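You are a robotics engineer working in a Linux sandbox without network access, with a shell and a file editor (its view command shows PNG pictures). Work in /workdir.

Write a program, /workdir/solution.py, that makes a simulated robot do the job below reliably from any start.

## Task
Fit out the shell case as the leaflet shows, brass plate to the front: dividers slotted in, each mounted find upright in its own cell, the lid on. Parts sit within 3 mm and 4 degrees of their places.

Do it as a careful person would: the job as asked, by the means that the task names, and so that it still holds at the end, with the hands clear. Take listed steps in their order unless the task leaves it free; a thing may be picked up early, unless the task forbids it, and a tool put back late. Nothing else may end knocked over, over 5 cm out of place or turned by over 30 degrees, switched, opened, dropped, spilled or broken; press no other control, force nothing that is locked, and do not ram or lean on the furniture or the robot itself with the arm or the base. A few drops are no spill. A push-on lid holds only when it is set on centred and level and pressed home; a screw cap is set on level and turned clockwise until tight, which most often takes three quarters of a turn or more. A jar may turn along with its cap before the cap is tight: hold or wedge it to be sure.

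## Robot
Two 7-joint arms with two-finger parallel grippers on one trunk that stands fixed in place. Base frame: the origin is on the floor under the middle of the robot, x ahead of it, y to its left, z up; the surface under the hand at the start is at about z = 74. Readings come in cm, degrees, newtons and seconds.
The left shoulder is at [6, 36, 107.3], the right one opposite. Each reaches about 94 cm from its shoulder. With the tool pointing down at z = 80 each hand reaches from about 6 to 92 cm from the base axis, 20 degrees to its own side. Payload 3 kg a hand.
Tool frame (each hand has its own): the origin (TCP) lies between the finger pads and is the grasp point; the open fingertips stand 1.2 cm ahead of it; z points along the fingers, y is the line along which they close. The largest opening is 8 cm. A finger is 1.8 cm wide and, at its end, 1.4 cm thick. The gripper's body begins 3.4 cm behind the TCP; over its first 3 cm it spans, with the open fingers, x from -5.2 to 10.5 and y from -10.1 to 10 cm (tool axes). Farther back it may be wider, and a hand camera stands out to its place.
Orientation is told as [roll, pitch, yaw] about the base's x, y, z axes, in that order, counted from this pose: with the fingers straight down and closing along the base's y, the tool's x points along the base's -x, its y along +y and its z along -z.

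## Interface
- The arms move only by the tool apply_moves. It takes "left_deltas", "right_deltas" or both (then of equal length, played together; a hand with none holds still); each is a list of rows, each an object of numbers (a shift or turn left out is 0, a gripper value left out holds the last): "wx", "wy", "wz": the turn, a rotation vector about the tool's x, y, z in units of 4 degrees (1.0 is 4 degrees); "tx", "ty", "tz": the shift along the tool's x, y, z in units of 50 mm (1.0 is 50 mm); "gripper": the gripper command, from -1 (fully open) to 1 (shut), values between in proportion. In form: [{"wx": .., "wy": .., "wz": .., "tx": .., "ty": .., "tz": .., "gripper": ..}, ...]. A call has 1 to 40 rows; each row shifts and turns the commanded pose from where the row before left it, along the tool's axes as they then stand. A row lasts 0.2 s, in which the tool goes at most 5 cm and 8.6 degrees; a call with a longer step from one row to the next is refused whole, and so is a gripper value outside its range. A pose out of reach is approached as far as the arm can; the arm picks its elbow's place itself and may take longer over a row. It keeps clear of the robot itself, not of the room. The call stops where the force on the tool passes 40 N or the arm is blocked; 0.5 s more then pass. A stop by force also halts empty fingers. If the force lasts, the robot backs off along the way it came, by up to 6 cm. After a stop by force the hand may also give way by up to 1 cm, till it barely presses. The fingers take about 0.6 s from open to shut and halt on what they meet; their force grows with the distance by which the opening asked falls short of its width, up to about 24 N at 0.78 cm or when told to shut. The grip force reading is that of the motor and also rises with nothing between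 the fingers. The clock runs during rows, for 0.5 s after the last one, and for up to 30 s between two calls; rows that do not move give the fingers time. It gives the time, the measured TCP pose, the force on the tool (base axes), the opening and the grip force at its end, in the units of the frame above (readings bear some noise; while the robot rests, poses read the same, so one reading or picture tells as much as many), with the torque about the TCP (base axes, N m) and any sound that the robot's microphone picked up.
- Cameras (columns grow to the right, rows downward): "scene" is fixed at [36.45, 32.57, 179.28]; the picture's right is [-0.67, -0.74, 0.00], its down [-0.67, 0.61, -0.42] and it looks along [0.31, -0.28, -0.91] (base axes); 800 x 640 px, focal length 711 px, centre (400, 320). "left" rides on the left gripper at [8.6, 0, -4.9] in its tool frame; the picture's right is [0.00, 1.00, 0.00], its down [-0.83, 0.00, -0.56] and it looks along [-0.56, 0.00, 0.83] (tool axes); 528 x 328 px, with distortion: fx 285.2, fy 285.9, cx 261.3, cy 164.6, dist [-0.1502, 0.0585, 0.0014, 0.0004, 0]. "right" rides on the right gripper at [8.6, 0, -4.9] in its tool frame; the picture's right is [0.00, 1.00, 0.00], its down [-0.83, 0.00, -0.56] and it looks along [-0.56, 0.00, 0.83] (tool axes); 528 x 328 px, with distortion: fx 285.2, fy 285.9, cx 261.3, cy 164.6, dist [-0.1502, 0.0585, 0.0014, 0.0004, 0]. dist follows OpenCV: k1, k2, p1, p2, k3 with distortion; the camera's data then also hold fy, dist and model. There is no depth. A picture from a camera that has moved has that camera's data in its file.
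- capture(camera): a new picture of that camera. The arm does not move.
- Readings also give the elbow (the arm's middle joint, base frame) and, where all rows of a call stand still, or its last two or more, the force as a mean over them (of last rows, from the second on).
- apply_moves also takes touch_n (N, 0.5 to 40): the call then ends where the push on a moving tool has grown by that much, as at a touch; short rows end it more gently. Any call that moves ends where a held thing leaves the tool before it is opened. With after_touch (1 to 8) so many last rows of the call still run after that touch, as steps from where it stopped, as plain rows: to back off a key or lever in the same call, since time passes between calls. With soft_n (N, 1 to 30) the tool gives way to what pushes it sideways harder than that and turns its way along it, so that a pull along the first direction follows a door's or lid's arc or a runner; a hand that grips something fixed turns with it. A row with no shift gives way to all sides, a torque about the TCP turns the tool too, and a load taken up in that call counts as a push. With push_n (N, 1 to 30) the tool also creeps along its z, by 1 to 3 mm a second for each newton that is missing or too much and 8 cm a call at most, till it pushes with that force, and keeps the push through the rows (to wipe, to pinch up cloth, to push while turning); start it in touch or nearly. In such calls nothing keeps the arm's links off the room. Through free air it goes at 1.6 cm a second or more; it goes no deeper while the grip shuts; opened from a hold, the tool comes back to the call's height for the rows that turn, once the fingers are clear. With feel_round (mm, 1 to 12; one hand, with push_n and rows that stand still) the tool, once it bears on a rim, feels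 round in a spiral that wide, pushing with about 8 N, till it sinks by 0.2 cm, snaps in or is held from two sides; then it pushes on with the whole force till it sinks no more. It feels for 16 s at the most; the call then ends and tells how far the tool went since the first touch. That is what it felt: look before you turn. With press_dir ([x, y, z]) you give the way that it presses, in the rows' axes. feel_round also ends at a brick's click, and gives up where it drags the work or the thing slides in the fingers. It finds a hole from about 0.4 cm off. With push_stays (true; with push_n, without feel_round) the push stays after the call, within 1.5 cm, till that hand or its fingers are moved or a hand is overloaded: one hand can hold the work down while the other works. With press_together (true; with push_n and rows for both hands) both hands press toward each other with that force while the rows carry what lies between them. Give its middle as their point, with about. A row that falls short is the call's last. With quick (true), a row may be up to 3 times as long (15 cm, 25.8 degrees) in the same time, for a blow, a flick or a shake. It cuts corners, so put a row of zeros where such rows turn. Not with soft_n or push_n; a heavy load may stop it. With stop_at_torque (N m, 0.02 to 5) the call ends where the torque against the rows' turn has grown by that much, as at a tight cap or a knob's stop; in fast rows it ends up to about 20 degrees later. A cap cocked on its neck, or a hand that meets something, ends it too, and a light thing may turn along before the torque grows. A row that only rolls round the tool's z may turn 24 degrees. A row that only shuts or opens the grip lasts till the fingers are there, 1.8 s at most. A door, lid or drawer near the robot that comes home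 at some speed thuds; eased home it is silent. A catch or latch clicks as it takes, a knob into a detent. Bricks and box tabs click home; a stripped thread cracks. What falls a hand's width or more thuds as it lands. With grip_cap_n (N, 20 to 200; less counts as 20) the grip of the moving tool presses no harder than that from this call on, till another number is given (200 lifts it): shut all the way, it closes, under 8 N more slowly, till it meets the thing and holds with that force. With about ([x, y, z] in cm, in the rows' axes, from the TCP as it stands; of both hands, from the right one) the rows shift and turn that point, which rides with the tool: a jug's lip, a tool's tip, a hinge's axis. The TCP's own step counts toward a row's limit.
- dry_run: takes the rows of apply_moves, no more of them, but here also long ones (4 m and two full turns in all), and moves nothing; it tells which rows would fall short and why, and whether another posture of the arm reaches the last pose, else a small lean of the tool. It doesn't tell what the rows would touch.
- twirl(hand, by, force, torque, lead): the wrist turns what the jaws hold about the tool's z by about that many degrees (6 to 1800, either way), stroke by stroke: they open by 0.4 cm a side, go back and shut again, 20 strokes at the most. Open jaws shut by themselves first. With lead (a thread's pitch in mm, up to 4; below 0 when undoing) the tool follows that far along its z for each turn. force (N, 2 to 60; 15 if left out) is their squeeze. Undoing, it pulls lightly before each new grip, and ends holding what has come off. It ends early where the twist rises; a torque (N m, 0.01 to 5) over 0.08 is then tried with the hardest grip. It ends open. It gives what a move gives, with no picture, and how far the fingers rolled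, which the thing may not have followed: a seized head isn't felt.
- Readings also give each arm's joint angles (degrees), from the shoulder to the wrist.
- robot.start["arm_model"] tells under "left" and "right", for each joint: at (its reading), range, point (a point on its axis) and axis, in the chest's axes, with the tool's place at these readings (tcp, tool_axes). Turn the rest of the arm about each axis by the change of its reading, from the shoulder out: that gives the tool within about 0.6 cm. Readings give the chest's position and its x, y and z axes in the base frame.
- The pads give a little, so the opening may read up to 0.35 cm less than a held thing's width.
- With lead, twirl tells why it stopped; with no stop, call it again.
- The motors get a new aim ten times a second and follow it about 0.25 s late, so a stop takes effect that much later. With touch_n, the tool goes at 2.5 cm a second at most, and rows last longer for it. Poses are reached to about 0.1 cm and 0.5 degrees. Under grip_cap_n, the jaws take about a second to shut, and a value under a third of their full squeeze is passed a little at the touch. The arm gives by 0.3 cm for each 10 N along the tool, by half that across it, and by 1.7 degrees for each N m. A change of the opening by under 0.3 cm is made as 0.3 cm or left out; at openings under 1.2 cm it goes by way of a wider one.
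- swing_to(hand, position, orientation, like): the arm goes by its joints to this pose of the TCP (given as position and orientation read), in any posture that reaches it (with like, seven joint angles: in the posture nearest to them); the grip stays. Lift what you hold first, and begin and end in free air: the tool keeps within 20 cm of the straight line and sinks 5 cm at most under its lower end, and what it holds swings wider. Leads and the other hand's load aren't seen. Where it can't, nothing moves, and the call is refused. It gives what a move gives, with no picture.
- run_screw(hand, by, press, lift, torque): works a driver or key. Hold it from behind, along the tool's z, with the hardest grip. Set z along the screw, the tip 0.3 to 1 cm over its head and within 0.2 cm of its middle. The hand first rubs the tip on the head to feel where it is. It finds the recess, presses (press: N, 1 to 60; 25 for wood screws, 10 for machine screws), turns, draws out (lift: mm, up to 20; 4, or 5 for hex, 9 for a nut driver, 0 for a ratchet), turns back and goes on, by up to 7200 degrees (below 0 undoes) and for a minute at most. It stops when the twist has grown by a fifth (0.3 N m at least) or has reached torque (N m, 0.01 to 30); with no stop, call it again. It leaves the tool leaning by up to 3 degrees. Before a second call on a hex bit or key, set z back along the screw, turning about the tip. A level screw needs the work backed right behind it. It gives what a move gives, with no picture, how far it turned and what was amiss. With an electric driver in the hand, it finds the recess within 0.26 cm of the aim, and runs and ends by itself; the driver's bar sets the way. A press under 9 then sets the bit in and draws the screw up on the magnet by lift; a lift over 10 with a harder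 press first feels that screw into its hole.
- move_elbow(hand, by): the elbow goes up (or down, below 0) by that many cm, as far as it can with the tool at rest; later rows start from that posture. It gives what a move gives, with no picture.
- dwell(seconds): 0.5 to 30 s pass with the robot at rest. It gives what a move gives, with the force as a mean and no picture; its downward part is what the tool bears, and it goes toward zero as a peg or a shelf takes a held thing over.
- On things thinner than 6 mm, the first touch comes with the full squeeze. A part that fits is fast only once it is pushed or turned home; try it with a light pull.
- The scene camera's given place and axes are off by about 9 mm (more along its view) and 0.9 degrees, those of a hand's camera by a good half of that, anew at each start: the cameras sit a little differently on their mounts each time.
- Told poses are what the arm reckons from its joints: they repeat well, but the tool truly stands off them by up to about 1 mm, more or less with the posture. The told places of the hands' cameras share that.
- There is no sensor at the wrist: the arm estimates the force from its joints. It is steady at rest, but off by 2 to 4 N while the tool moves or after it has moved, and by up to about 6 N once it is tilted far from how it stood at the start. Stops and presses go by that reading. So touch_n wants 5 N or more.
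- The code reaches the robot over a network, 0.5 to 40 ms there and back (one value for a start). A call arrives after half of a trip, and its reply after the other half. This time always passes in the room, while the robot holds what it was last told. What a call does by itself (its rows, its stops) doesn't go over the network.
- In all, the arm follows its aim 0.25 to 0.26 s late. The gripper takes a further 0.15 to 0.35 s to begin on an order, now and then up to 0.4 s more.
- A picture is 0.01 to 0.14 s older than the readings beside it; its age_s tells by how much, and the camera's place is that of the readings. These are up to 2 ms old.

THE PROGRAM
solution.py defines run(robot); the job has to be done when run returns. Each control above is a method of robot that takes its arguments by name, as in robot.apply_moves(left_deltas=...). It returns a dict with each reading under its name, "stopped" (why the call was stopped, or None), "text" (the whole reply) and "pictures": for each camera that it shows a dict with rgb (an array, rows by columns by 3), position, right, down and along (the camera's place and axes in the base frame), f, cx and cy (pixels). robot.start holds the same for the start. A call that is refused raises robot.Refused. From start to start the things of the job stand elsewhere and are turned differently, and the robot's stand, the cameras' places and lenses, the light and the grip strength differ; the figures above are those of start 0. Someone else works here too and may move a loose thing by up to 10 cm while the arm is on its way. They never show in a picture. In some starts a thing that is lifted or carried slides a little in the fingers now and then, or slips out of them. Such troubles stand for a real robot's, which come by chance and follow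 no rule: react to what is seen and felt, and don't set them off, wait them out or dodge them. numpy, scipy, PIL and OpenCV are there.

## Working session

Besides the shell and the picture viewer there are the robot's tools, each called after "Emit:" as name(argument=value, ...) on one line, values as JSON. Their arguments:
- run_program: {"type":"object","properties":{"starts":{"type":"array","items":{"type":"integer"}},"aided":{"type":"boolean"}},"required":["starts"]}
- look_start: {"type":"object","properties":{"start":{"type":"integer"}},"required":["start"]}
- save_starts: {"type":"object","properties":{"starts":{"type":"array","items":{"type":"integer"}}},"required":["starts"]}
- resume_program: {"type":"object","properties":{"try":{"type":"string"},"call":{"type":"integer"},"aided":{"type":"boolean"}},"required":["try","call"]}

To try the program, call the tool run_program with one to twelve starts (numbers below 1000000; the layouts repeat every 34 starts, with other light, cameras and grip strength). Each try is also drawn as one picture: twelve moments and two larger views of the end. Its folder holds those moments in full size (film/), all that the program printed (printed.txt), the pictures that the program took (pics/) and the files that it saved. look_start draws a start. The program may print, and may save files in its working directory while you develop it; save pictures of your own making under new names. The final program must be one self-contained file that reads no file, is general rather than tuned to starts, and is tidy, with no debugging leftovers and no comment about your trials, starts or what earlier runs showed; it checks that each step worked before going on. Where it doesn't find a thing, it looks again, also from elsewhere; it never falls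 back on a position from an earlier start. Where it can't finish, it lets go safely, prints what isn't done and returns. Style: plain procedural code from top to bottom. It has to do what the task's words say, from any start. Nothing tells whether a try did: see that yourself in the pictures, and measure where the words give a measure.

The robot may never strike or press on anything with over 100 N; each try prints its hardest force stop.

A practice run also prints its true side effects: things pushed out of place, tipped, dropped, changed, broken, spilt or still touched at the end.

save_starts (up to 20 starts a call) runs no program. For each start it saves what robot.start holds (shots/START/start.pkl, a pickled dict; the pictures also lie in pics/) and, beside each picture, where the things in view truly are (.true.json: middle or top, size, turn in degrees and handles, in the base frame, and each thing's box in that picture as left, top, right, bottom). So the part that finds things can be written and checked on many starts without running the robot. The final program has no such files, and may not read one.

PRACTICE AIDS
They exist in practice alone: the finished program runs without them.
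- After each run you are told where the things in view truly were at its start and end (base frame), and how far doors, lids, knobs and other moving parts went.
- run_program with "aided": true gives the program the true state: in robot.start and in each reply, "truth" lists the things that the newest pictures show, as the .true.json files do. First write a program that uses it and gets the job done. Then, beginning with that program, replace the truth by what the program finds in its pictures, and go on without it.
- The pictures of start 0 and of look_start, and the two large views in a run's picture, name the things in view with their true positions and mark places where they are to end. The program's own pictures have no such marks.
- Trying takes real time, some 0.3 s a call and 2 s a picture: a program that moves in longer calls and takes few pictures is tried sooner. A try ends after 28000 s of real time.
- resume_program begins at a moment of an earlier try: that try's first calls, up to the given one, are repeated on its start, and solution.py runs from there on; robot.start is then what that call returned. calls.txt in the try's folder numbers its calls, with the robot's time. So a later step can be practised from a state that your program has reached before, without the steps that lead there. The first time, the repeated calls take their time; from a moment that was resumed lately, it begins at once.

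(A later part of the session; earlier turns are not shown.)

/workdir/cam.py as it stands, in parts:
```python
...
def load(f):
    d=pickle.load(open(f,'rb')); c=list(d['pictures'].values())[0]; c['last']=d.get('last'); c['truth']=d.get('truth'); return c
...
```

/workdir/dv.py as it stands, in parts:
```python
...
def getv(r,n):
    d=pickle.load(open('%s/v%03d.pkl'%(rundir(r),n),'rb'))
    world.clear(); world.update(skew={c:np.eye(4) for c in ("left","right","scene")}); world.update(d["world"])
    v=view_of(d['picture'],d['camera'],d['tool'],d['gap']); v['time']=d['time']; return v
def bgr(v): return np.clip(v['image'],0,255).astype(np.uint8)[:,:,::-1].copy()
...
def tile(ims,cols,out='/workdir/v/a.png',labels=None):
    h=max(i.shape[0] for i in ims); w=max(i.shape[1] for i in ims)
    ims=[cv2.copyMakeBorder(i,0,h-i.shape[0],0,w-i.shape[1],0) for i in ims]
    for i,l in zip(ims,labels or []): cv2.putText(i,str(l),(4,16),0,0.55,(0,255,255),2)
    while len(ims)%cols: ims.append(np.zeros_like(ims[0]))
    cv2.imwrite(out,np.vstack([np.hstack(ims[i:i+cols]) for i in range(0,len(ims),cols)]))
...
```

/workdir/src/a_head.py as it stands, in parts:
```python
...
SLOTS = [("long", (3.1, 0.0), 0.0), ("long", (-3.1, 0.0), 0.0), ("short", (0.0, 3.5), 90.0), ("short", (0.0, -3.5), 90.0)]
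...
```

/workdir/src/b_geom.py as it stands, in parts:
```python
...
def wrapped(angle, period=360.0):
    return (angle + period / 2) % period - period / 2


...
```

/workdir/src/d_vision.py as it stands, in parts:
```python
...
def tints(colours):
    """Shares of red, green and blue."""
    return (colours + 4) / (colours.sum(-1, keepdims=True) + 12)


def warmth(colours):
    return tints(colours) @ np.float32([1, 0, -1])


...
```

```bash
cd /workdir && for s in 15 19; do echo "=== $s"; grep -v '^$' runs/043_start$s/printed.txt | awk '/MARK drawn/{p=1} p' | grep -v '^   bar\|step\|check_case\|hover' | cut -c1-200; done
```

```text
=== 15
MARK drawn call 81 t=157
divider ('long', (3.1, 0.0), 0.0) left merit 0.27 [80.03 44.79 74.80 | y -179.15 t 0.00 0.00] 2.2 180
   gripped left t=180 [79.99 47.76 76.97 | y -89.20 t -0.20 -0.20] F [-0.3, 0.1, 1.6] gap 0.38 26.1  
EVENT injected left [55.43 17.50 80.07 | y -89.90 t -0.10 -0.20] gap 0.4
   on wall [0.06 -0.05 -0.72 | y -0.19 t 0.10 0.20] False
   held 26 [-0.11 -0.02 0.00 | y -0.16 t 0.00 0.00] 1.0 [0.   0.   0.18 0.03 0.01 0.  ]
      T long divider [68.3, 14.6, 76.5] 0.0 0
      T long divider [84.9, 44.8, 76.1] 1.0 0
   on wall [-0.05 -0.04 0.79 | y -0.12 t 0.20 0.10] True
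   held 30 [0.01 -0.01 0.00 | y 0.07 t 0.00 0.00] 1.0 [0.   0.   0.15 0.02 0.01 0.  ]
RESULT divider [65.31 14.58 74.00 | y 0.30 t 0.00 0.00]
      T long divider [68.3, 14.7, 76.5] 0.0 0
      T long divider [84.9, 44.8, 76.1] 1.0 0
divider ('long', (-3.1, 0.0), 0.0) left merit 0.21 [85.02 44.87 74.80 | y 1.00 t 0.00 0.00] 2.2 180
   gripped left t=300 [84.82 41.79 76.98 | y 90.70 t -0.20 -0.20] F [-1.7, 0.9, -2.0] gap 0.38 25.8  
EVENT injected left [55.46 17.53 81.07 | y -89.50 t 0.10 0.00] gap 0.38
   on wall [0.12 -0.04 0.26 | y 0.19 t -0.10 -0.00] False
   held 36 [-0.11 0.08 0.00 | y -0.16 t 0.00 0.00] 1.0 [0.   0.   0.16 0.02 0.01 0.  ]
RESULT divider [65.33 14.61 74.00 | y 0.27 t 0.00 0.00]
      T long divider [68.4, 14.7, 76.5] 0.0 0
      T long divider [62.1, 14.6, 76.5] -180.0 0
divider ('short', (0.0, 3.5), 90.0) right merit 0.24 [77.31 -13.45 74.80 | y 0.37 t 0.00 0.00] 2.2 180
   gripped right t=381 [77.18 -15.37 76.96 | y 90.00 t -0.00 0.10] F [-0.2, 0.9, 0.4] gap 0.36 26.0  
   on wall [-0.07 -0.03 -0.04 | y 0.18 t 0.00 -0.10] True
   held 42 [0.03 0.13 0.00 | y 0.07 t 0.00 0.00] 1.0 [0.   0.   0.3  0.04 0.01 0.  ]
EVENT injected right [63.35 18.14 81.71 | y -0.09 t 0.20 -2.90] gap 0.0
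EVENT slip 1 view 43 [63.35 18.14 81.71] short divider [65.7, 19.5, 78.2] y-89 t90; long divider [62.1, 14.6, 76.5] y-180 t0
MARK slip1 call 258 t=399
FALLEN 44 [62.24 13.32 77.27 | y 0.16 t 0.91 -4.57]
      T short divider [65.7, 19.5, 78.2] -89.0 90
      T short divider [82.0, -13.4, 76.1] 0.0 0
   roll 5 ways [np.float64(0.25), np.float64(0.25), np.float64(0.24), np.float64(0.19), np.float64(0.19), np.float64(0.18), np.float64(0.18), np.float64(0.18)]
   at fallen 0.08 left t=435 [62.20 15.11 78.24 | y -89.85 t 1.11 -4.60] F [-1.9, 0.2, 0.3] gap 1.78 0.0  
   gripped left t=437 [62.18 15.11 78.22 | y -89.85 t 1.11 -4.50] F [-2.4, 0.0, 0.0] gap 0.34 26.7  
Stopped: the case cannot be made out. Not fitted: a short divider, a short divider, the pink scallop, the green sea glass, the white sand dollar, the brown cockle, the orange starfish, the purple scal
MARK end call 316 t=491
=== 19
MARK drawn call 95 t=173
divider ('long', (3.1, 0.0), 0.0) left merit 0.27 [80.42 33.85 74.80 | y -176.69 t 0.00 0.00] 2.2 180
   gripped left t=200 [80.27 36.82 77.06 | y -86.93 t 0.01 -0.20] F [0.4, -0.8, 0.3] gap 0.36 36.5  
EVENT injected left [55.34 7.68 82.36 | y -90.03 t 0.10 -0.10] gap 0.0
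EVENT slip 1 view 26 [55.34  7.68 82.36] long divider [56.7, 4.8, 78.8] y0 t90; green sea glass [58.9, -12.9, 75.6] y14 t0
MARK slip1 call 113 t=210
FALLEN 27 [67.87 5.53 74.53 | y 0.34 t 0.52 -23.32]
      T long divider [56.7, 4.8, 78.8] 0.0 90
      T long divider [85.2, 34.1, 76.1] 3.0 0
   roll 23 ways [np.float64(-1.03), np.float64(-1.03), np.float64(-1.06), np.float64(-1.1), np.float64(-1.1), np.float64(-1.1), np.float64(-1.11), np.float64(-1.2)]
   at fallen 2.39 left t=239 [67.15 8.59 77.76 | y -89.68 t 0.48 -13.30] F [1.1, -0.7, 1.3] gap 2.21 0.1 stopped in row 2 (left hand): the force on the tool changed  
   missed left t=239 [67.15 8.59 77.76 | y -89.68 t 0.48 -13.30] F [1.1, -0.7, 1.3] gap 2.21 0.1 stopped in row 2 (left hand): the force on the tool changed  
FALLEN 30 [74.47 5.22 75.12 | y 0.35 t 2.20 -24.97]
      T long divider [56.8, 4.8, 78.8] 0.0 90
      T long divider [85.2, 34.1, 76.1] 3.0 0
   roll 25 ways [np.float64(-0.37), np.float64(-0.42), np.float64(-0.63), np.float64(-0.83), np.float64(-0.89), np.float64(-0.94), np.float64(-1.03), np.float64(-1.1)]
   at fallen 3.15 right t=269 [73.47 2.04 79.54 | y 90.39 t 2.12 -14.08] F [-1.6, -1.4, 5.1] gap 2.29 0.0  
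   missed right t=269 [73.47 2.04 79.54 | y 90.39 t 2.12 -14.08] F [-1.6, -1.4, 5.1] gap 2.29 0.0  
FALLEN 33 [67.32 3.77 74.92 | y 0.33 t 0.07 -2.28]
      T long divider [56.8, 4.8, 78.8] 0.0 90
      T long divider [85.2, 34.1, 76.1] 3.0 0
   roll 2 ways [np.float64(-0.16), np.float64(-0.16), np.float64(-0.23), np.float64(-0.24), np.float64(-0.7), np.float64(-0.7), np.float64(-0.77), np.float64(-0.78)]
   at fallen 0.70 left t=308 [67.22 6.82 76.52 | y -89.63 t -0.29 -2.30] F [-0.6, -0.2, 0.3] gap 1.76 0.4 stopped in row 2 (left hand): the force on the tool changed  
   missed left t=308 [67.22 6.82 76.52 | y -89.63 t -0.29 -2.30] F [-0.6, -0.2, 0.3] gap 1.76 0.4 stopped in row 2 (left hand): the force on the tool changed  
FALLEN 36 [75.06 4.77 75.69 | y -0.24 t 1.55 -66.12]
      T long divider [56.8, 4.8, 78.8] 0.0 90
      T long divider [85.2, 34.1, 76.1] 3.0 0
   roll 66 ways [0.27, 0.26, 0.26, 0.25, np.float64(-0.13)]
   at fallen 0.01 left t=342 [75.21 11.89 76.84 | y -88.80 t 0.82 13.72] F [0.8, -0.1, 2.3] gap 3.65 0.0  
   missed left t=344 [75.18 11.89 76.82 | y -88.91 t 0.86 13.22] F [1.8, -0.9, 1.1] gap 1.2 35.9  
FALLEN 39 [62.66 5.63 77.40 | y -2.77 t 12.13 -98.15]
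      T long divider [62.7, 5.6, 77.2] 9.0 91
      T long divider [85.2, 34.1, 76.1] 3.0 0
   roll 99 ways [0.27, 0.26, 0.26, 0.26, 0.26, 0.25, 0.25, np.float64(0.25)]
   at fallen 0.08 right t=383 [61.35 13.63 79.81 | y 97.87 t 10.87 -7.50] F [1.9, -4.7, 0.4] gap 3.59 0.1  
   gripped right t=384 [61.25 13.68 79.81 | y 97.87 t 10.87 -7.50] F [2.4, -5.4, 0.6] gap 2.48 36.0  
   giver 0.02 0.45 right t=408 [60.45 0.20 98.61 | y -0.14 t 44.80 -0.44] F [1.4, -2.6, -1.2] gap 2.48 36.5  
   taker 0.12 0.67 left t=416 [49.05 1.53 98.48 | y -0.31 t -44.40 0.02] F [0.9, -0.3, -1.5] gap 0.36 35.8  
   on wall [-0.02 0.01 -0.03 | y -0.23 t 0.10 -0.00] True
   held 44 [0.02 -0.17 0.00 | y 0.23 t 0.00 0.00] 1.0 [0.   0.   0.13 0.02 0.   0.  ]
RESULT divider [64.87 4.53 74.00 | y 1.19 t 0.00 0.00]
      T long divider [68.0, 4.5, 76.5] -179.0 0
      T long divider [85.2, 34.1, 76.1] 3.0 0
divider ('long', (-3.1, 0.0), 0.0) left merit 0.25 [85.28 34.12 74.80 | y -176.50 t 0.00 0.00] 2.2 180
   gripped left t=492 [85.02 37.14 76.99 | y -86.83 t 0.00 0.00] F [0.6, 0.4, 0.6] gap 0.36 36.0  
   on wall [-0.13 0.07 0.01 | y 0.46 t 0.00 -0.20] True
   held 50 [0.02 -0.06 0.00 | y 0.02 t 0.00 0.00] 1.0 [0.   0.   0.18 0.03 0.   0.  ]
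EVENT injected left [61.83 7.44 81.76 | y -88.94 t -2.90 0.15] gap 0.0
EVENT slip 2 view 51 [61.83  7.44 81.76] long divider [61.8, 3.7, 78.2] y1 t10; long divider [68.0, 4.5, 76.5] y-179 t0
MARK slip2 call 318 t=509
FALLEN 52 [68.35 3.70 76.89 | y 1.27 t 1.29 -22.19]
      T long divider [68.0, 4.5, 76.5] -179.0 0
      T long divider [61.8, 3.7, 78.2] 1.0 10
   roll 22 ways [np.float64(0.27), np.float64(0.27), np.float64(0.21), np.float64(0.21), np.float64(0.2), np.float64(0.2), np.float64(0.14), np.float64(0.14)]
   at fallen 0.06 left t=544 [68.10 6.73 77.76 | y -88.91 t 0.87 -13.99] F [0.5, -1.9, 1.8] gap 2.18 0.1  
   gripped left t=545 [68.09 6.73 77.75 | y -89.01 t 0.93 -13.29] F [0.8, -1.4, 1.1] gap 0.5 35.8  
   on wall [0.07 0.07 0.41 | y -0.20 t 0.40 0.10] True
   held 58 [0.07 0.00 0.00 | y 0.07 t 0.00 0.00] 0.41 [0.   0.   0.13 0.02 0.5  0.  ]
      T long divider [57.4, 7.0, 78.3] 160.0 10
      T long divider [54.6, 6.5, 77.1] -20.0 90
   on wall [0.00 -0.02 -0.03 | y -0.12 t 0.40 -0.10] True
   held 62 [-0.01 0.00 0.00 | y -0.03 t 0.00 0.00] 0.81 [0.   0.   0.19 0.03 0.5  0.  ]
      T long divider [57.3, 7.0, 78.3] 160.0 10
      T long divider [53.3, 6.8, 77.2] -26.0 91
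   on wall [-0.03 -0.15 0.32 | y -0.11 t -0.20 0.00] True
   held 70 [-0.01 0.00 0.00 | y 0.29 t 0.00 0.00] 0.62 [0.   0.   0.15 0.02 0.5  0.  ]
      T long divider [56.1, 6.7, 78.3] 154.0 10
      T long divider [52.3, 6.5, 77.7] -53.0 71
   on wall [-0.04 -0.19 0.15 | y 0.11 t 0.10 -0.20] True
   held 76 [-0.04 -0.00 0.00 | y 0.24 t 0.00 0.00] 0.55 [0.   0.   0.14 0.02 0.5  0.  ]
      T long divider [56.0, 6.7, 78.5] 153.0 8
      T long divider [51.1, 5.9, 78.1] -73.0 77
   on wall [-0.09 0.03 -0.07 | y 0.13 t 0.20 0.20] True
   held 84 [-0.04 -0.00 0.00 | y 0.18 t 0.00 0.00] 0.44 [0.   0.   0.16 0.02 0.5  0.  ]
      T long divider [55.1, 6.8, 78.9] 150.0 6
      T long divider [50.0, 5.9, 78.2] -88.0 81
Stopped: a long divider does not go into its slots. Not fitted: a long divider, a short divider, a short divider, the pink scallop, the green sea glass, the white sand dollar, the brown cockle, the or
MARK end call 549 t=791
```

```bash
cd /workdir && for s in 15 17 18 19 20 21 22 23; do echo "== $s"; grep -A3 '^FALLEN' runs/043_start$s/printed.txt | grep -v '^--\|roll\|   bar' | cut -c1-110; done; python3 dv.py runs/043_start19 1 3 27 28 29 52 53 54
```

```text
== 15
FALLEN 44 [62.24 13.32 77.27 | y 0.16 t 0.91 -4.57]
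      T short divider [65.7, 19.5, 78.2] -89.0 90
      T short divider [82.0, -13.4, 76.1] 0.0 0
== 17
FALLEN 30 [74.67 4.89 74.62 | y 0.19 t 1.79 -24.93]
      T long divider [68.2, 4.5, 76.5] 0.0 0
      T long divider [85.0, 32.4, 76.1] 2.0 0
== 18
FALLEN 28 [77.67 32.53 75.32 | y -6.11 t 7.74 104.14]
      T long divider [77.5, 32.4, 75.0] -2.0 90
      T long divider [84.9, 37.6, 76.1] -1.0 0
FALLEN 31 [77.67 32.50 75.07 | y -2.55 t 4.02 101.65]
      T long divider [77.5, 32.4, 75.0] -2.0 90
      T long divider [84.9, 37.6, 76.1] -1.0 0
FALLEN 34 [77.68 32.50 74.98 | y -2.14 t 3.65 101.05]
      T long divider [77.5, 32.4, 75.0] -2.0 90
      T long divider [84.9, 37.6, 76.1] -1.0 0
FALLEN 37 [77.68 32.51 75.02 | y -1.73 t 3.47 101.96]
      T long divider [77.5, 32.4, 75.0] -2.0 90
      T long divider [84.9, 37.6, 76.1] -1.0 0
FALLEN 40 [77.66 32.52 75.05 | y -1.70 t 3.46 101.91]
      T long divider [77.5, 32.4, 75.0] -2.0 90
      T long divider [84.9, 37.6, 76.1] -1.0 0
FALLEN 43 [77.66 32.50 74.99 | y -1.82 t 3.42 100.04]
      T long divider [77.5, 32.4, 75.0] -2.0 90
      T long divider [84.9, 37.6, 76.1] -1.0 0
FALLEN 46 [77.69 32.53 74.95 | y -2.22 t 3.62 98.71]
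      T long divider [77.5, 32.4, 75.0] -2.0 90
      T long divider [84.9, 37.6, 76.1] -1.0 0
FALLEN 49 [77.65 32.53 75.00 | y -1.94 t 3.43 98.63]
      T long divider [77.5, 32.4, 75.0] -2.0 90
      T long divider [84.9, 37.6, 76.1] -1.0 0
FALLEN 52 [77.67 32.51 74.98 | y -1.75 t 3.19 96.07]
      T long divider [77.5, 32.4, 75.0] -2.0 90
      T long divider [84.9, 37.6, 76.1] -1.0 0
== 19
FALLEN 27 [67.87 5.53 74.53 | y 0.34 t 0.52 -23.32]
      T long divider [56.7, 4.8, 78.8] 0.0 90
      T long divider [85.2, 34.1, 76.1] 3.0 0
FALLEN 30 [74.47 5.22 75.12 | y 0.35 t 2.20 -24.97]
      T long divider [56.8, 4.8, 78.8] 0.0 90
      T long divider [85.2, 34.1, 76.1] 3.0 0
FALLEN 33 [67.32 3.77 74.92 | y 0.33 t 0.07 -2.28]
      T long divider [56.8, 4.8, 78.8] 0.0 90
      T long divider [85.2, 34.1, 76.1] 3.0 0
FALLEN 36 [75.06 4.77 75.69 | y -0.24 t 1.55 -66.12]
      T long divider [56.8, 4.8, 78.8] 0.0 90
      T long divider [85.2, 34.1, 76.1] 3.0 0
FALLEN 39 [62.66 5.63 77.40 | y -2.77 t 12.13 -98.15]
      T long divider [62.7, 5.6, 77.2] 9.0 91
      T long divider [85.2, 34.1, 76.1] 3.0 0
FALLEN 52 [68.35 3.70 76.89 | y 1.27 t 1.29 -22.19]
      T long divider [68.0, 4.5, 76.5] -179.0 0
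      T long divider [61.8, 3.7, 78.2] 1.0 10
== 20
FALLEN 31 [68.18 4.19 74.13 | y 1.11 t 3.26 -23.27]
      T long divider [59.5, 11.4, 78.0] 3.0 91
      T long divider [84.2, 32.4, 76.1] -2.0 0
FALLEN 34 [67.36 5.26 75.35 | y -0.01 t -0.02 1.51]
      T long divider [59.4, 11.2, 77.9] 1.0 90
      T long divider [84.2, 32.4, 76.1] -2.0 0
== 21
FALLEN 34 [64.63 4.44 78.87 | y -0.49 t 0.52 89.47]
      T long divider [64.7, 4.4, 78.8] 0.0 90
      T long divider [84.4, 32.3, 76.1] -3.0 0
== 22
FALLEN 41 [82.86 32.47 75.59 | y 0.05 t 0.36 -120.34]
      T long divider [68.3, 4.6, 76.5] 0.0 0
      T long divider [82.9, 32.2, 75.5] 0.0 112
FALLEN 44 [82.23 32.39 75.10 | y 0.04 t 0.30 -81.59]
      T long divider [68.3, 4.6, 76.5] 0.0 0
      T long divider [82.2, 32.2, 75.0] 0.0 90
FALLEN 47 [82.23 32.40 75.08 | y 0.07 t 0.31 -82.73]
      T long divider [68.3, 4.6, 76.5] 0.0 0
      T long divider [82.2, 32.2, 75.0] 0.0 90
FALLEN 50 [82.22 32.39 75.10 | y -0.03 t 0.40 -82.33]
      T long divider [68.3, 4.6, 76.5] 0.0 0
      T long divider [82.2, 32.2, 75.0] 0.0 90
FALLEN 53 [82.21 32.41 75.15 | y 0.12 t 0.32 -81.95]
      T long divider [68.3, 4.6, 76.5] 0.0 0
      T long divider [82.2, 32.2, 75.0] 0.0 90
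FALLEN 56 [82.22 32.39 75.13 | y -0.03 t 0.43 -81.13]
      T long divider [68.3, 4.6, 76.5] 0.0 0
      T long divider [82.2, 32.2, 75.0] 0.0 90
FALLEN 59 [82.23 32.40 75.11 | y 0.14 t 0.27 -82.30]
      T long divider [68.3, 4.6, 76.5] 0.0 0
      T long divider [82.2, 32.2, 75.0] 0.0 90
FALLEN 62 [82.22 32.40 75.12 | y -0.03 t 0.40 -80.35]
      T long divider [68.3, 4.6, 76.5] 0.0 0
      T long divider [82.2, 32.2, 75.0] 0.0 90
== 23
```

View /workdir/v/a.png

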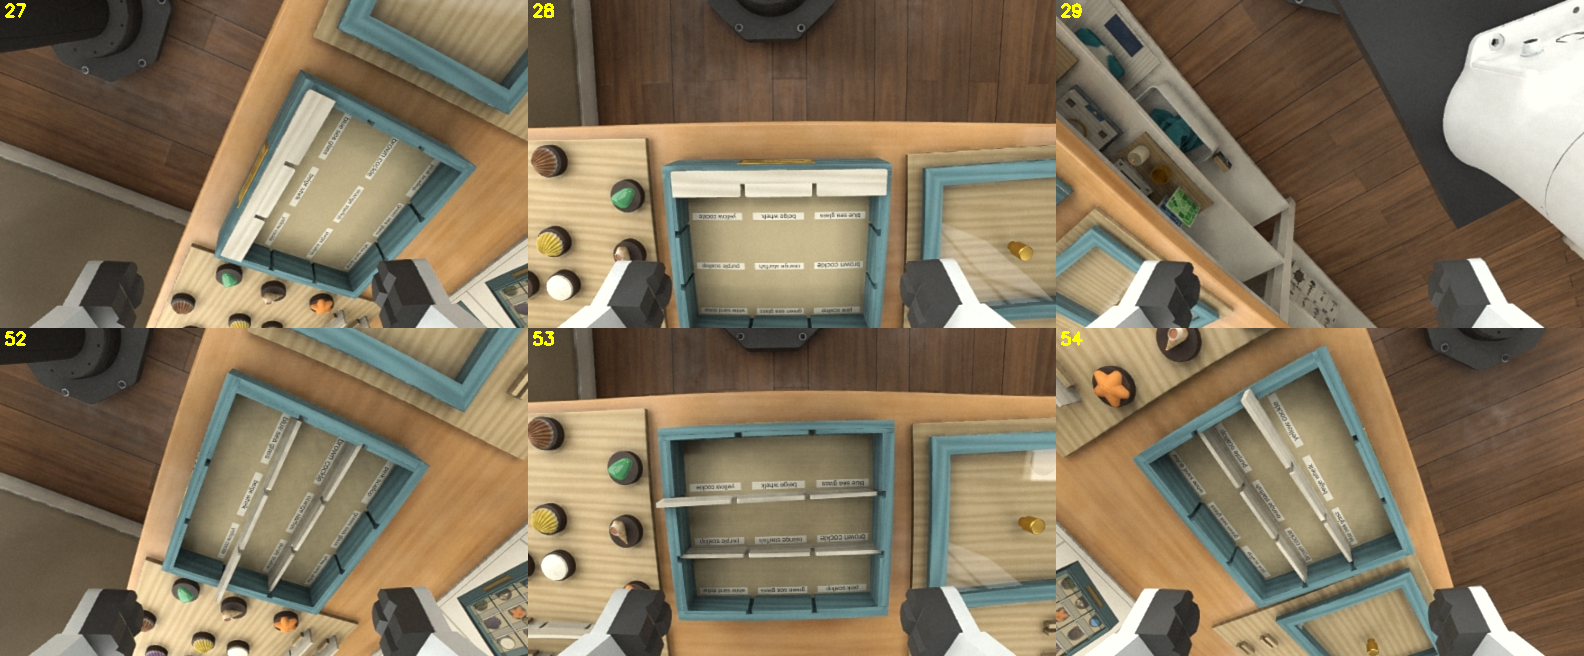

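```bash
cd /workdir && for s in 18 22; do echo "=== $s"; grep -v '^$' runs/043_start$s/printed.txt | awk '/EVENT slip/{p=1} p' | grep -v '^   bar\|step\|check_case\|hover\|    T ' | cut -c1-190 | sed 's/np.float64//g' | head -24; done; python3 dv.py runs/043_start18 1 3 28 29 30 && cp v/a.png v/b.png && python3 dv.py runs/043_start22 1 3 44 45 46 && python3 -c "
import cv2,numpy as np
cv2.imwrite('v/a.png',np.vstack([cv2.imread('v/b.png'),cv2.imread('v/a.png')]))"
```

```text
=== 18
EVENT slip 1 view 27 [68.66 27.77 82.41] glazed case lid [64.5, 34.8, 76.5] y86 t0; long divider [77.5, 32.4, 75.0] y-2 t90
MARK slip1 call 115 t=223
FALLEN 28 [77.67 32.53 75.32 | y -6.11 t 7.74 104.14]
   roll -104 ways [(0.05), (-0.01), -0.98, -0.98, -0.98, -0.99, -0.99, -0.99]
   at fallen 0.55 left t=254 [77.45 23.10 77.11 | y 85.75 t -0.78 14.09] F [0.3, 0.2, 1.5] gap 3.6 0.4 stopped in row 2 (left hand): the force on the tool changed  
   missed left t=254 [77.45 23.10 77.11 | y 85.75 t -0.78 14.09] F [0.3, 0.2, 1.5] gap 3.6 0.4 stopped in row 2 (left hand): the force on the tool changed  
FALLEN 31 [77.67 32.50 75.07 | y -2.55 t 4.02 101.65]
   roll -102 ways [(-0.13), (-0.19), -0.98, -0.98, -0.98, -0.99, -0.99, -0.99]
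   at fallen 1.22 left t=290 [78.51 41.95 77.19 | y -92.26 t 0.15 11.60] F [-0.1, -0.3, 1.9] gap 3.57 0.4 stopped in row 2 (left hand): the force on the tool changed  
   missed left t=290 [78.51 41.95 77.19 | y -92.26 t 0.15 11.60] F [-0.1, -0.3, 1.9] gap 3.57 0.4 stopped in row 2 (left hand): the force on the tool changed  
FALLEN 34 [77.68 32.50 74.98 | y -2.14 t 3.65 101.05]
   roll -101 ways [(-0.13), (-0.19), -0.98, -0.98, -0.98, -0.99, -0.99, -0.99]
   at fallen 1.17 left t=321 [77.79 24.05 77.12 | y 88.09 t 0.57 10.99] F [1.4, 1.0, 1.0] gap 3.66 0.1 stopped in row 2 (left hand): the force on the tool changed  
   missed left t=321 [77.79 24.05 77.12 | y 88.09 t 0.57 10.99] F [1.4, 1.0, 1.0] gap 3.66 0.1 stopped in row 2 (left hand): the force on the tool changed  
FALLEN 37 [77.68 32.51 75.02 | y -1.73 t 3.47 101.96]
   roll -102 ways [(-0.13), (-0.19), -0.98, -0.98, -0.98, -0.99, -0.99, -0.99]
   at fallen 1.13 left t=352 [77.90 25.39 77.07 | y 88.22 t 0.78 12.18] F [0.0, 0.4, -0.2] gap 3.63 0.1 stopped in row 2 (left hand): the force on the tool changed  
   missed left t=352 [77.90 25.39 77.07 | y 88.22 t 0.78 12.18] F [0.0, 0.4, -0.2] gap 3.63 0.1 stopped in row 2 (left hand): the force on the tool changed  
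FALLEN 40 [77.66 32.52 75.05 | y -1.70 t 3.46 101.91]
   roll -102 ways [(-0.14), (-0.2), -0.98, -0.98, -0.98, -0.99, -0.99, -0.99]
   at fallen 1.11 left t=382 [77.86 26.38 77.10 | y 87.90 t 0.74 11.88] F [0.4, 0.5, 0.7] gap 3.6 0.1 stopped in row 2 (left hand): the force on the tool changed  
   missed left t=382 [77.86 26.38 77.10 | y 87.90 t 0.74 11.88] F [0.4, 0.5, 0.7] gap 3.6 0.1 stopped in row 2 (left hand): the force on the tool changed  
FALLEN 43 [77.66 32.50 74.99 | y -1.82 t 3.42 100.04]
   roll -100 ways [(-0.12), (-0.18), -0.98, -0.98, -0.98, -0.99, -0.99, -0.99]
=== 22
EVENT slip 1 view 40 [84.89 35.72 82.44] long divider [82.9, 32.2, 75.5] y0 t112; glazed case lid [65.7, 30.8, 76.5] y167 t0
MARK slip1 call 230 t=374
FALLEN 41 [82.86 32.47 75.59 | y 0.05 t 0.36 -120.34]
   roll 120 ways [0.27, 0.27, 0.21, 0.21, (-0.28), (-0.34), (-0.69), (-0.69)]
   at fallen 0.26 left t=408 [82.54 41.88 76.84 | y -89.50 t 0.22 -14.00] F [0.7, -0.9, 0.2] gap 3.63 0.0 stopped in row 2 (left hand): the force on the tool changed  
   missed left t=410 [82.54 41.87 76.85 | y -89.50 t 0.22 -14.10] F [0.5, 0.1, 0.3] gap 0.0 21.5  
FALLEN 44 [82.23 32.39 75.10 | y 0.04 t 0.30 -81.59]
   roll 82 ways [-0.98, -0.99, -0.99, -1.0, -1.04, -1.05, -1.05, -1.06]
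   at fallen 1.32 left t=440 [82.55 38.50 77.41 | y -89.79 t -0.03 8.10] F [0.2, -0.8, 0.6] gap 3.59 0.1 stopped in row 2 (left hand): the force on the tool changed  
   missed left t=440 [82.55 38.50 77.41 | y -89.79 t -0.03 8.10] F [0.2, -0.8, 0.6] gap 3.59 0.1 stopped in row 2 (left hand): the force on the tool changed  
FALLEN 47 [82.23 32.40 75.08 | y 0.07 t 0.31 -82.73]
   roll 83 ways [-0.98, -0.98, -0.99, -0.99, -1.0, -1.0, -1.04, -1.04]
   at fallen 1.29 left t=470 [82.51 37.40 77.37 | y -89.87 t 0.28 7.20] F [0.3, 0.3, 1.2] gap 3.55 0.1 stopped in row 2 (left hand): the force on the tool changed  
   missed left t=470 [82.51 37.40 77.37 | y -89.87 t 0.28 7.20] F [0.3, 0.3, 1.2] gap 3.55 0.1 stopped in row 2 (left hand): the force on the tool changed  
FALLEN 50 [82.22 32.39 75.10 | y -0.03 t 0.40 -82.33]
   roll 82 ways [-0.98, -0.98, -0.99, -0.99, -1.0, -1.04, -1.04, -1.05]
   at fallen 1.25 left t=501 [82.58 40.83 77.36 | y 90.13 t 0.38 7.10] F [1.4, -0.3, 0.5] gap 3.59 0.0 stopped in row 2 (left hand): the force on the tool changed  
   missed left t=501 [82.58 40.83 77.36 | y 90.13 t 0.38 7.10] F [1.4, -0.3, 0.5] gap 3.59 0.0 stopped in row 2 (left hand): the force on the tool changed  
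FALLEN 53 [82.21 32.41 75.15 | y 0.12 t 0.32 -81.95]
   roll 82 ways [-0.98, -0.98, -0.99, -0.99, -1.0, -1.04, -1.04, -1.05]
   at fallen 1.26 left t=533 [82.57 38.51 77.39 | y 90.02 t 0.10 7.90] F [0.9, -0.3, 0.3] gap 3.66 0.5 stopped in row 2 (left hand): the force on the tool changed  
   missed left t=533 [82.57 38.51 77.39 | y 90.02 t 0.10 7.90] F [0.9, -0.3, 0.3] gap 3.66 0.5 stopped in row 2 (left hand): the force on the tool changed  
FALLEN 56 [82.22 32.39 75.13 | y -0.03 t 0.43 -81.13]
   roll 81 ways [-0.99, -1.0, -1.05, -1.06]
```

View /workdir/v/a.png

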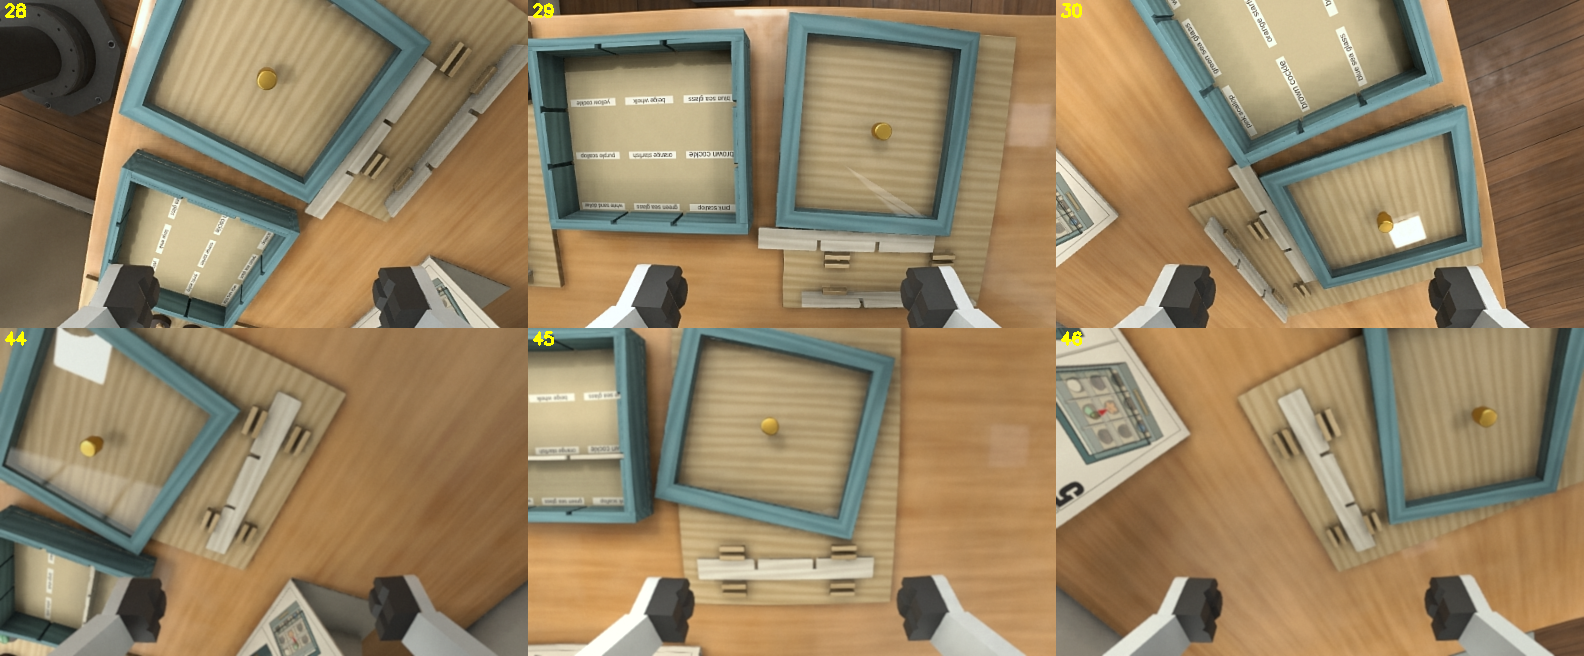

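```bash
cd /workdir && for d in runs/03[5-9]_* runs/04[0-2]_*; do grep -v '^$' $d/printed.txt | grep -B3 -A0 'EVENT' | grep -v 'check_case\|^--\|hover' | cut -c1-230 | sed "s|^|$(basename $d): |"; done | head -70
```

```text
035_start1:       T glazed case lid [65.2, 33.0, 76.5] 4.0 0
035_start1:    gripped left t=1294 [65.25 32.89 77.57 | y 51.50 t 0.02 -0.14] F [-0.1, 1.4, 0.1] gap 1.74 27.6  
035_start1: EVENT call 863 t=1296 left [65.25 32.94 81.17 | y 51.60 t 0.08 -0.06] gap 0.0 stopped in row 8 (left hand): the held thing left the tool; the commanded pose is now the measured one []
035_start16: divider ('long', (3.1, 0.0), 0.0) left merit 0.08 [79.87 34.31 74.80 | y -0.46 t 0.00 0.00] 2.2 180
035_start16:    gripped left t=270 [79.88 31.27 76.99 | y 89.90 t 0.00 0.00] F [-0.4, 0.7, -1.2] gap 0.38 24.0  
035_start16: EVENT call 141 t=275 left [75.57 27.08 85.07 | y 58.20 t -0.02 -0.22] gap 0.0 stopped in row 5 (left hand): the held thing left the tool; the commanded pose is now the measured one []
035_start16: divider ('short', (0.0, -3.5), 90.0) right merit 0.09 [83.71 -23.51 74.80 | y -0.56 t 0.00 0.00] 2.2 0
035_start16:    gripped right t=538 [83.58 -25.28 76.94 | y 89.60 t -0.10 -0.10] F [0.4, -0.4, 0.6] gap 0.36 24.6  
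035_start16: EVENT call 352 t=542 right [83.61 -25.26 84.11 | y 89.60 t -0.10 -0.20] gap 0.0 stopped in row 6 (right hand): the held thing left the tool; the commanded pose is now the measured one []
036_start4:    gripped left t=338 [84.50 38.32 76.95 | y -90.10 t 0.10 -0.00] F [-0.2, 0.2, 1.2] gap 0.38 21.7  
036_start4: EVENT call 190 t=348 left [55.32 7.58 80.73 | y -90.50 t 0.20 0.20] gap 0.38 stopped in row 8 (left hand): the force on the tool passed its limit at 40 N (the readings are from after the stop); the commanded pose is now the mea []
036_start4:    shoved left t=1287 [63.00 4.01 77.31 | y -0.90 t -0.10 -0.10] F [-6.2, 0.6, 2.8] gap 6.95 0.0  
036_start4: case slid [74.30 3.89 74.00 | y -0.88 t 0.00 0.00] {'case': np.float64(-0.04793198537267074), 'left': np.float64(0.9349302229024943), 'right': np.float64(3.6063102710958503)}
036_start4:    board 116 [69.29 -23.66 74.00 | y -0.26 t 0.00 0.00] [69.35 -23.63 74.00 | y -0.24 t 0.00 0.00] 1.0
036_start4: EVENT call 835 t=1312 right [50.46 -23.60 75.29 | y 0.20 t 0.10 0.30] gap 6.97 stopped in row 15 (right hand): the force on the tool passed its limit at 40 N (the readings are from after the stop); the commanded pose is now the m 
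036_start5:       T glazed case lid [64.6, 31.5, 76.5] -1.0 0
036_start5:    gripped left t=1015 [64.76 31.42 77.70 | y 47.50 t 0.35 0.09] F [-0.8, 0.7, -0.2] gap 1.74 30.2  
036_start5: EVENT call 677 t=1017 left [64.74 31.45 80.93 | y 47.50 t 0.42 0.16] gap 0.0 stopped in row 7 (left hand): the held thing left the tool; the commanded pose is now the measured one []
036_start5: EVENT slip 1 view 98 [64.74 31.45 80.93] glazed case lid [64.6, 31.5, 76.5] y0 t0; brown cockle [64.9, 11.5, 76.3] y0 t0
040_start9:    CELL blue sea glass 13 [-0.12 -0.03 0.06 | y 2.54 t 0.00 0.00] score 1.77 share 0.92
040_start9: RES blue_se k  48 b 1.49 f 1.16 sh 0.01 tips 1.10   F [0.2, 3.3, 5.7]  at want [-0.23 -0.  ] 0 got
040_start9: EVENT call 818 t=1254 left [59.43 7.04 77.50 | y 142.90 t -0.20 -0.10] gap 2.69 stopped in row 6 (left hand): the force on the tool passed its limit at 40 N (the readings are from after the stop); the commanded pose is now the mea
042_start10: place pink scallop right merit 0.80 yaw -38
042_start10:    gripped right t=518 [65.46 -36.29 76.76 | y -38.18 t -0.28 -0.03] F [-0.3, 0.9, 0.2] gap 3.72 24.5  
042_start10: EVENT call 340 t=521 right [67.14 -23.94 81.17 | y -38.18 t -0.28 -0.03] gap 0.0 stopped in row 5 (right hand): the held thing left the tool; the commanded pose is now the measured one []
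042_start10: EVENT slip 1 view 51 [ 67.14 -23.94  81.17] beige whelk [65.4, -20.7, 76.1] y46 t0; pink scallop [66.4, -27.6, 75.8] y27 t0
042_start5:    on wall [0.06 0.01 0.93 | y -0.43 t 0.20 -0.10] True
042_start5:    held 45 [-0.04 -0.01 0.00 | y -0.12 t 0.00 0.00] 0.58 [0.   0.   0.15 0.02 0.01 0.  ]
042_start5: EVENT call 285 t=432 right [66.93 -6.33 82.61 | y 179.63 t -0.10 -0.20] gap 0.0 stopped in row 1 (right hand): the held thing left the tool; the commanded pose is now the measured one []
042_start5: EVENT slip 1 view 46 [66.93 -6.31 82.52] short divider [65.2, -6.2, 79.9] y90 t0; orange starfish [71.9, -14.5, 75.8] y-139 t0
```

```bash
cd /workdir && cat > t27.py <<'E'
from dv import *
import re
cases=[]
for d in sorted(glob.glob('runs/043_*')):
    L=[l for l in open(d+'/printed.txt') if l.strip()]
    ns=sorted(int(f[-7:-4]) for f in glob.glob(d+'/v*.pkl'))
    firsts=[int(l.split()[1]) for l in L if l.startswith('FALLEN')]
    if any('Traceback' in l for l in L): firsts.append(ns[-1]-2)
    last=None
    for n in firsts:
        w=pickle.load(open('%s/v%03d.pkl'%(d,n+1),'rb'))['world']
        kind=SLOTS[len(w['slotted'])][0]
        T={}
        for k in range(3):
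            for t in pickle.load(open('%s/v%03d.pkl'%(d,n+k),'rb'))['world']['truth']:
                if kind+' div' in t['name']: T[tuple(np.round(t['centre']))]=t
        T=list(T.values())
        key=str([t['centre'] for t in T])
        if key==last: continue
        last=key
        print(d,n,kind,len(w['slotted']),[(t['centre'],wrapped(t['yaw']+90),t['tilt']) for t in T])
        cases.append((d,n,kind,T))
pickle.dump(cases,open('fallen_cases.pkl','wb'))
print(T[0])
ims=[]
for d,n in (('runs/043_start19',53),('runs/043_start19',54),('runs/043_start18',28),('runs/043_start15',45),('runs/043_start22',44),('runs/043_start20',32)):
    v=getv(d,n); im=cv2.GaussianBlur(v['image'],(0,0),0.7); t=tints(im)
    w=warmth(im); g=t[...,1]-(t[...,0]+t[...,2])/2
    ims+=[bgr(v), cv2.applyColorMap(np.clip((w+0.02)/0.2*255,0,255).astype(np.uint8),cv2.COLORMAP_TURBO), cv2.applyColorMap(np.clip((g+0.01)/0.05*255,0,255).astype(np.uint8),cv2.COLORMAP_TURBO)]
tile(ims[:12],3)
E
python3 t27.py
```

```text
runs/043_start15 44 short 2 [([65.7, 19.5, 78.2], -89.0, 90), ([82.0, -13.4, 76.1], 0.0, 0)]
runs/043_start17 30 long 0 [([68.2, 4.5, 76.5], 0.0, 0), ([85.0, 32.4, 76.1], 2.0, 0)]
runs/043_start18 28 long 0 [([77.5, 32.4, 75.0], -2.0, 90), ([84.9, 37.6, 76.1], -1.0, 0)]
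runs/043_start19 27 long 0 [([56.7, 4.8, 78.8], 0.0, 90), ([85.2, 34.1, 76.1], 3.0, 0)]
runs/043_start19 30 long 0 [([56.8, 4.8, 78.8], 0.0, 90), ([85.2, 34.1, 76.1], 3.0, 0)]
runs/043_start19 39 long 0 [([62.7, 5.6, 77.2], 9.0, 91), ([85.2, 34.1, 76.1], 3.0, 0)]
runs/043_start19 52 long 1 [([68.0, 4.5, 76.5], -179.0, 0), ([61.8, 3.7, 78.2], 1.0, 10)]
runs/043_start20 31 long 0 [([59.5, 11.4, 78.0], 3.0, 91), ([84.2, 32.4, 76.1], -2.0, 0)]
runs/043_start20 34 long 0 [([59.4, 11.2, 77.9], 1.0, 90), ([84.2, 32.4, 76.1], -2.0, 0)]
runs/043_start21 34 long 0 [([64.7, 4.4, 78.8], 0.0, 90), ([84.4, 32.3, 76.1], -3.0, 0)]
runs/043_start22 41 long 1 [([68.3, 4.6, 76.5], 0.0, 0), ([82.9, 32.2, 75.5], 0.0, 112)]
runs/043_start22 44 long 1 [([68.3, 4.6, 76.5], 0.0, 0), ([82.2, 32.2, 75.0], 0.0, 90)]
runs/043_start23 31 long 0 [([58.8, 1.5, 77.7], -156.0, 73), ([85.1, 28.5, 76.1], -2.0, 0)]
{'name': 'long divider', 'centre': [58.8, 1.5, 77.7], 'size': [21.3, 0.4, 2.6], 'yaw': 114.0, 'tilt': 73, 'foot_top_z': [75.2, 80.1]}
```

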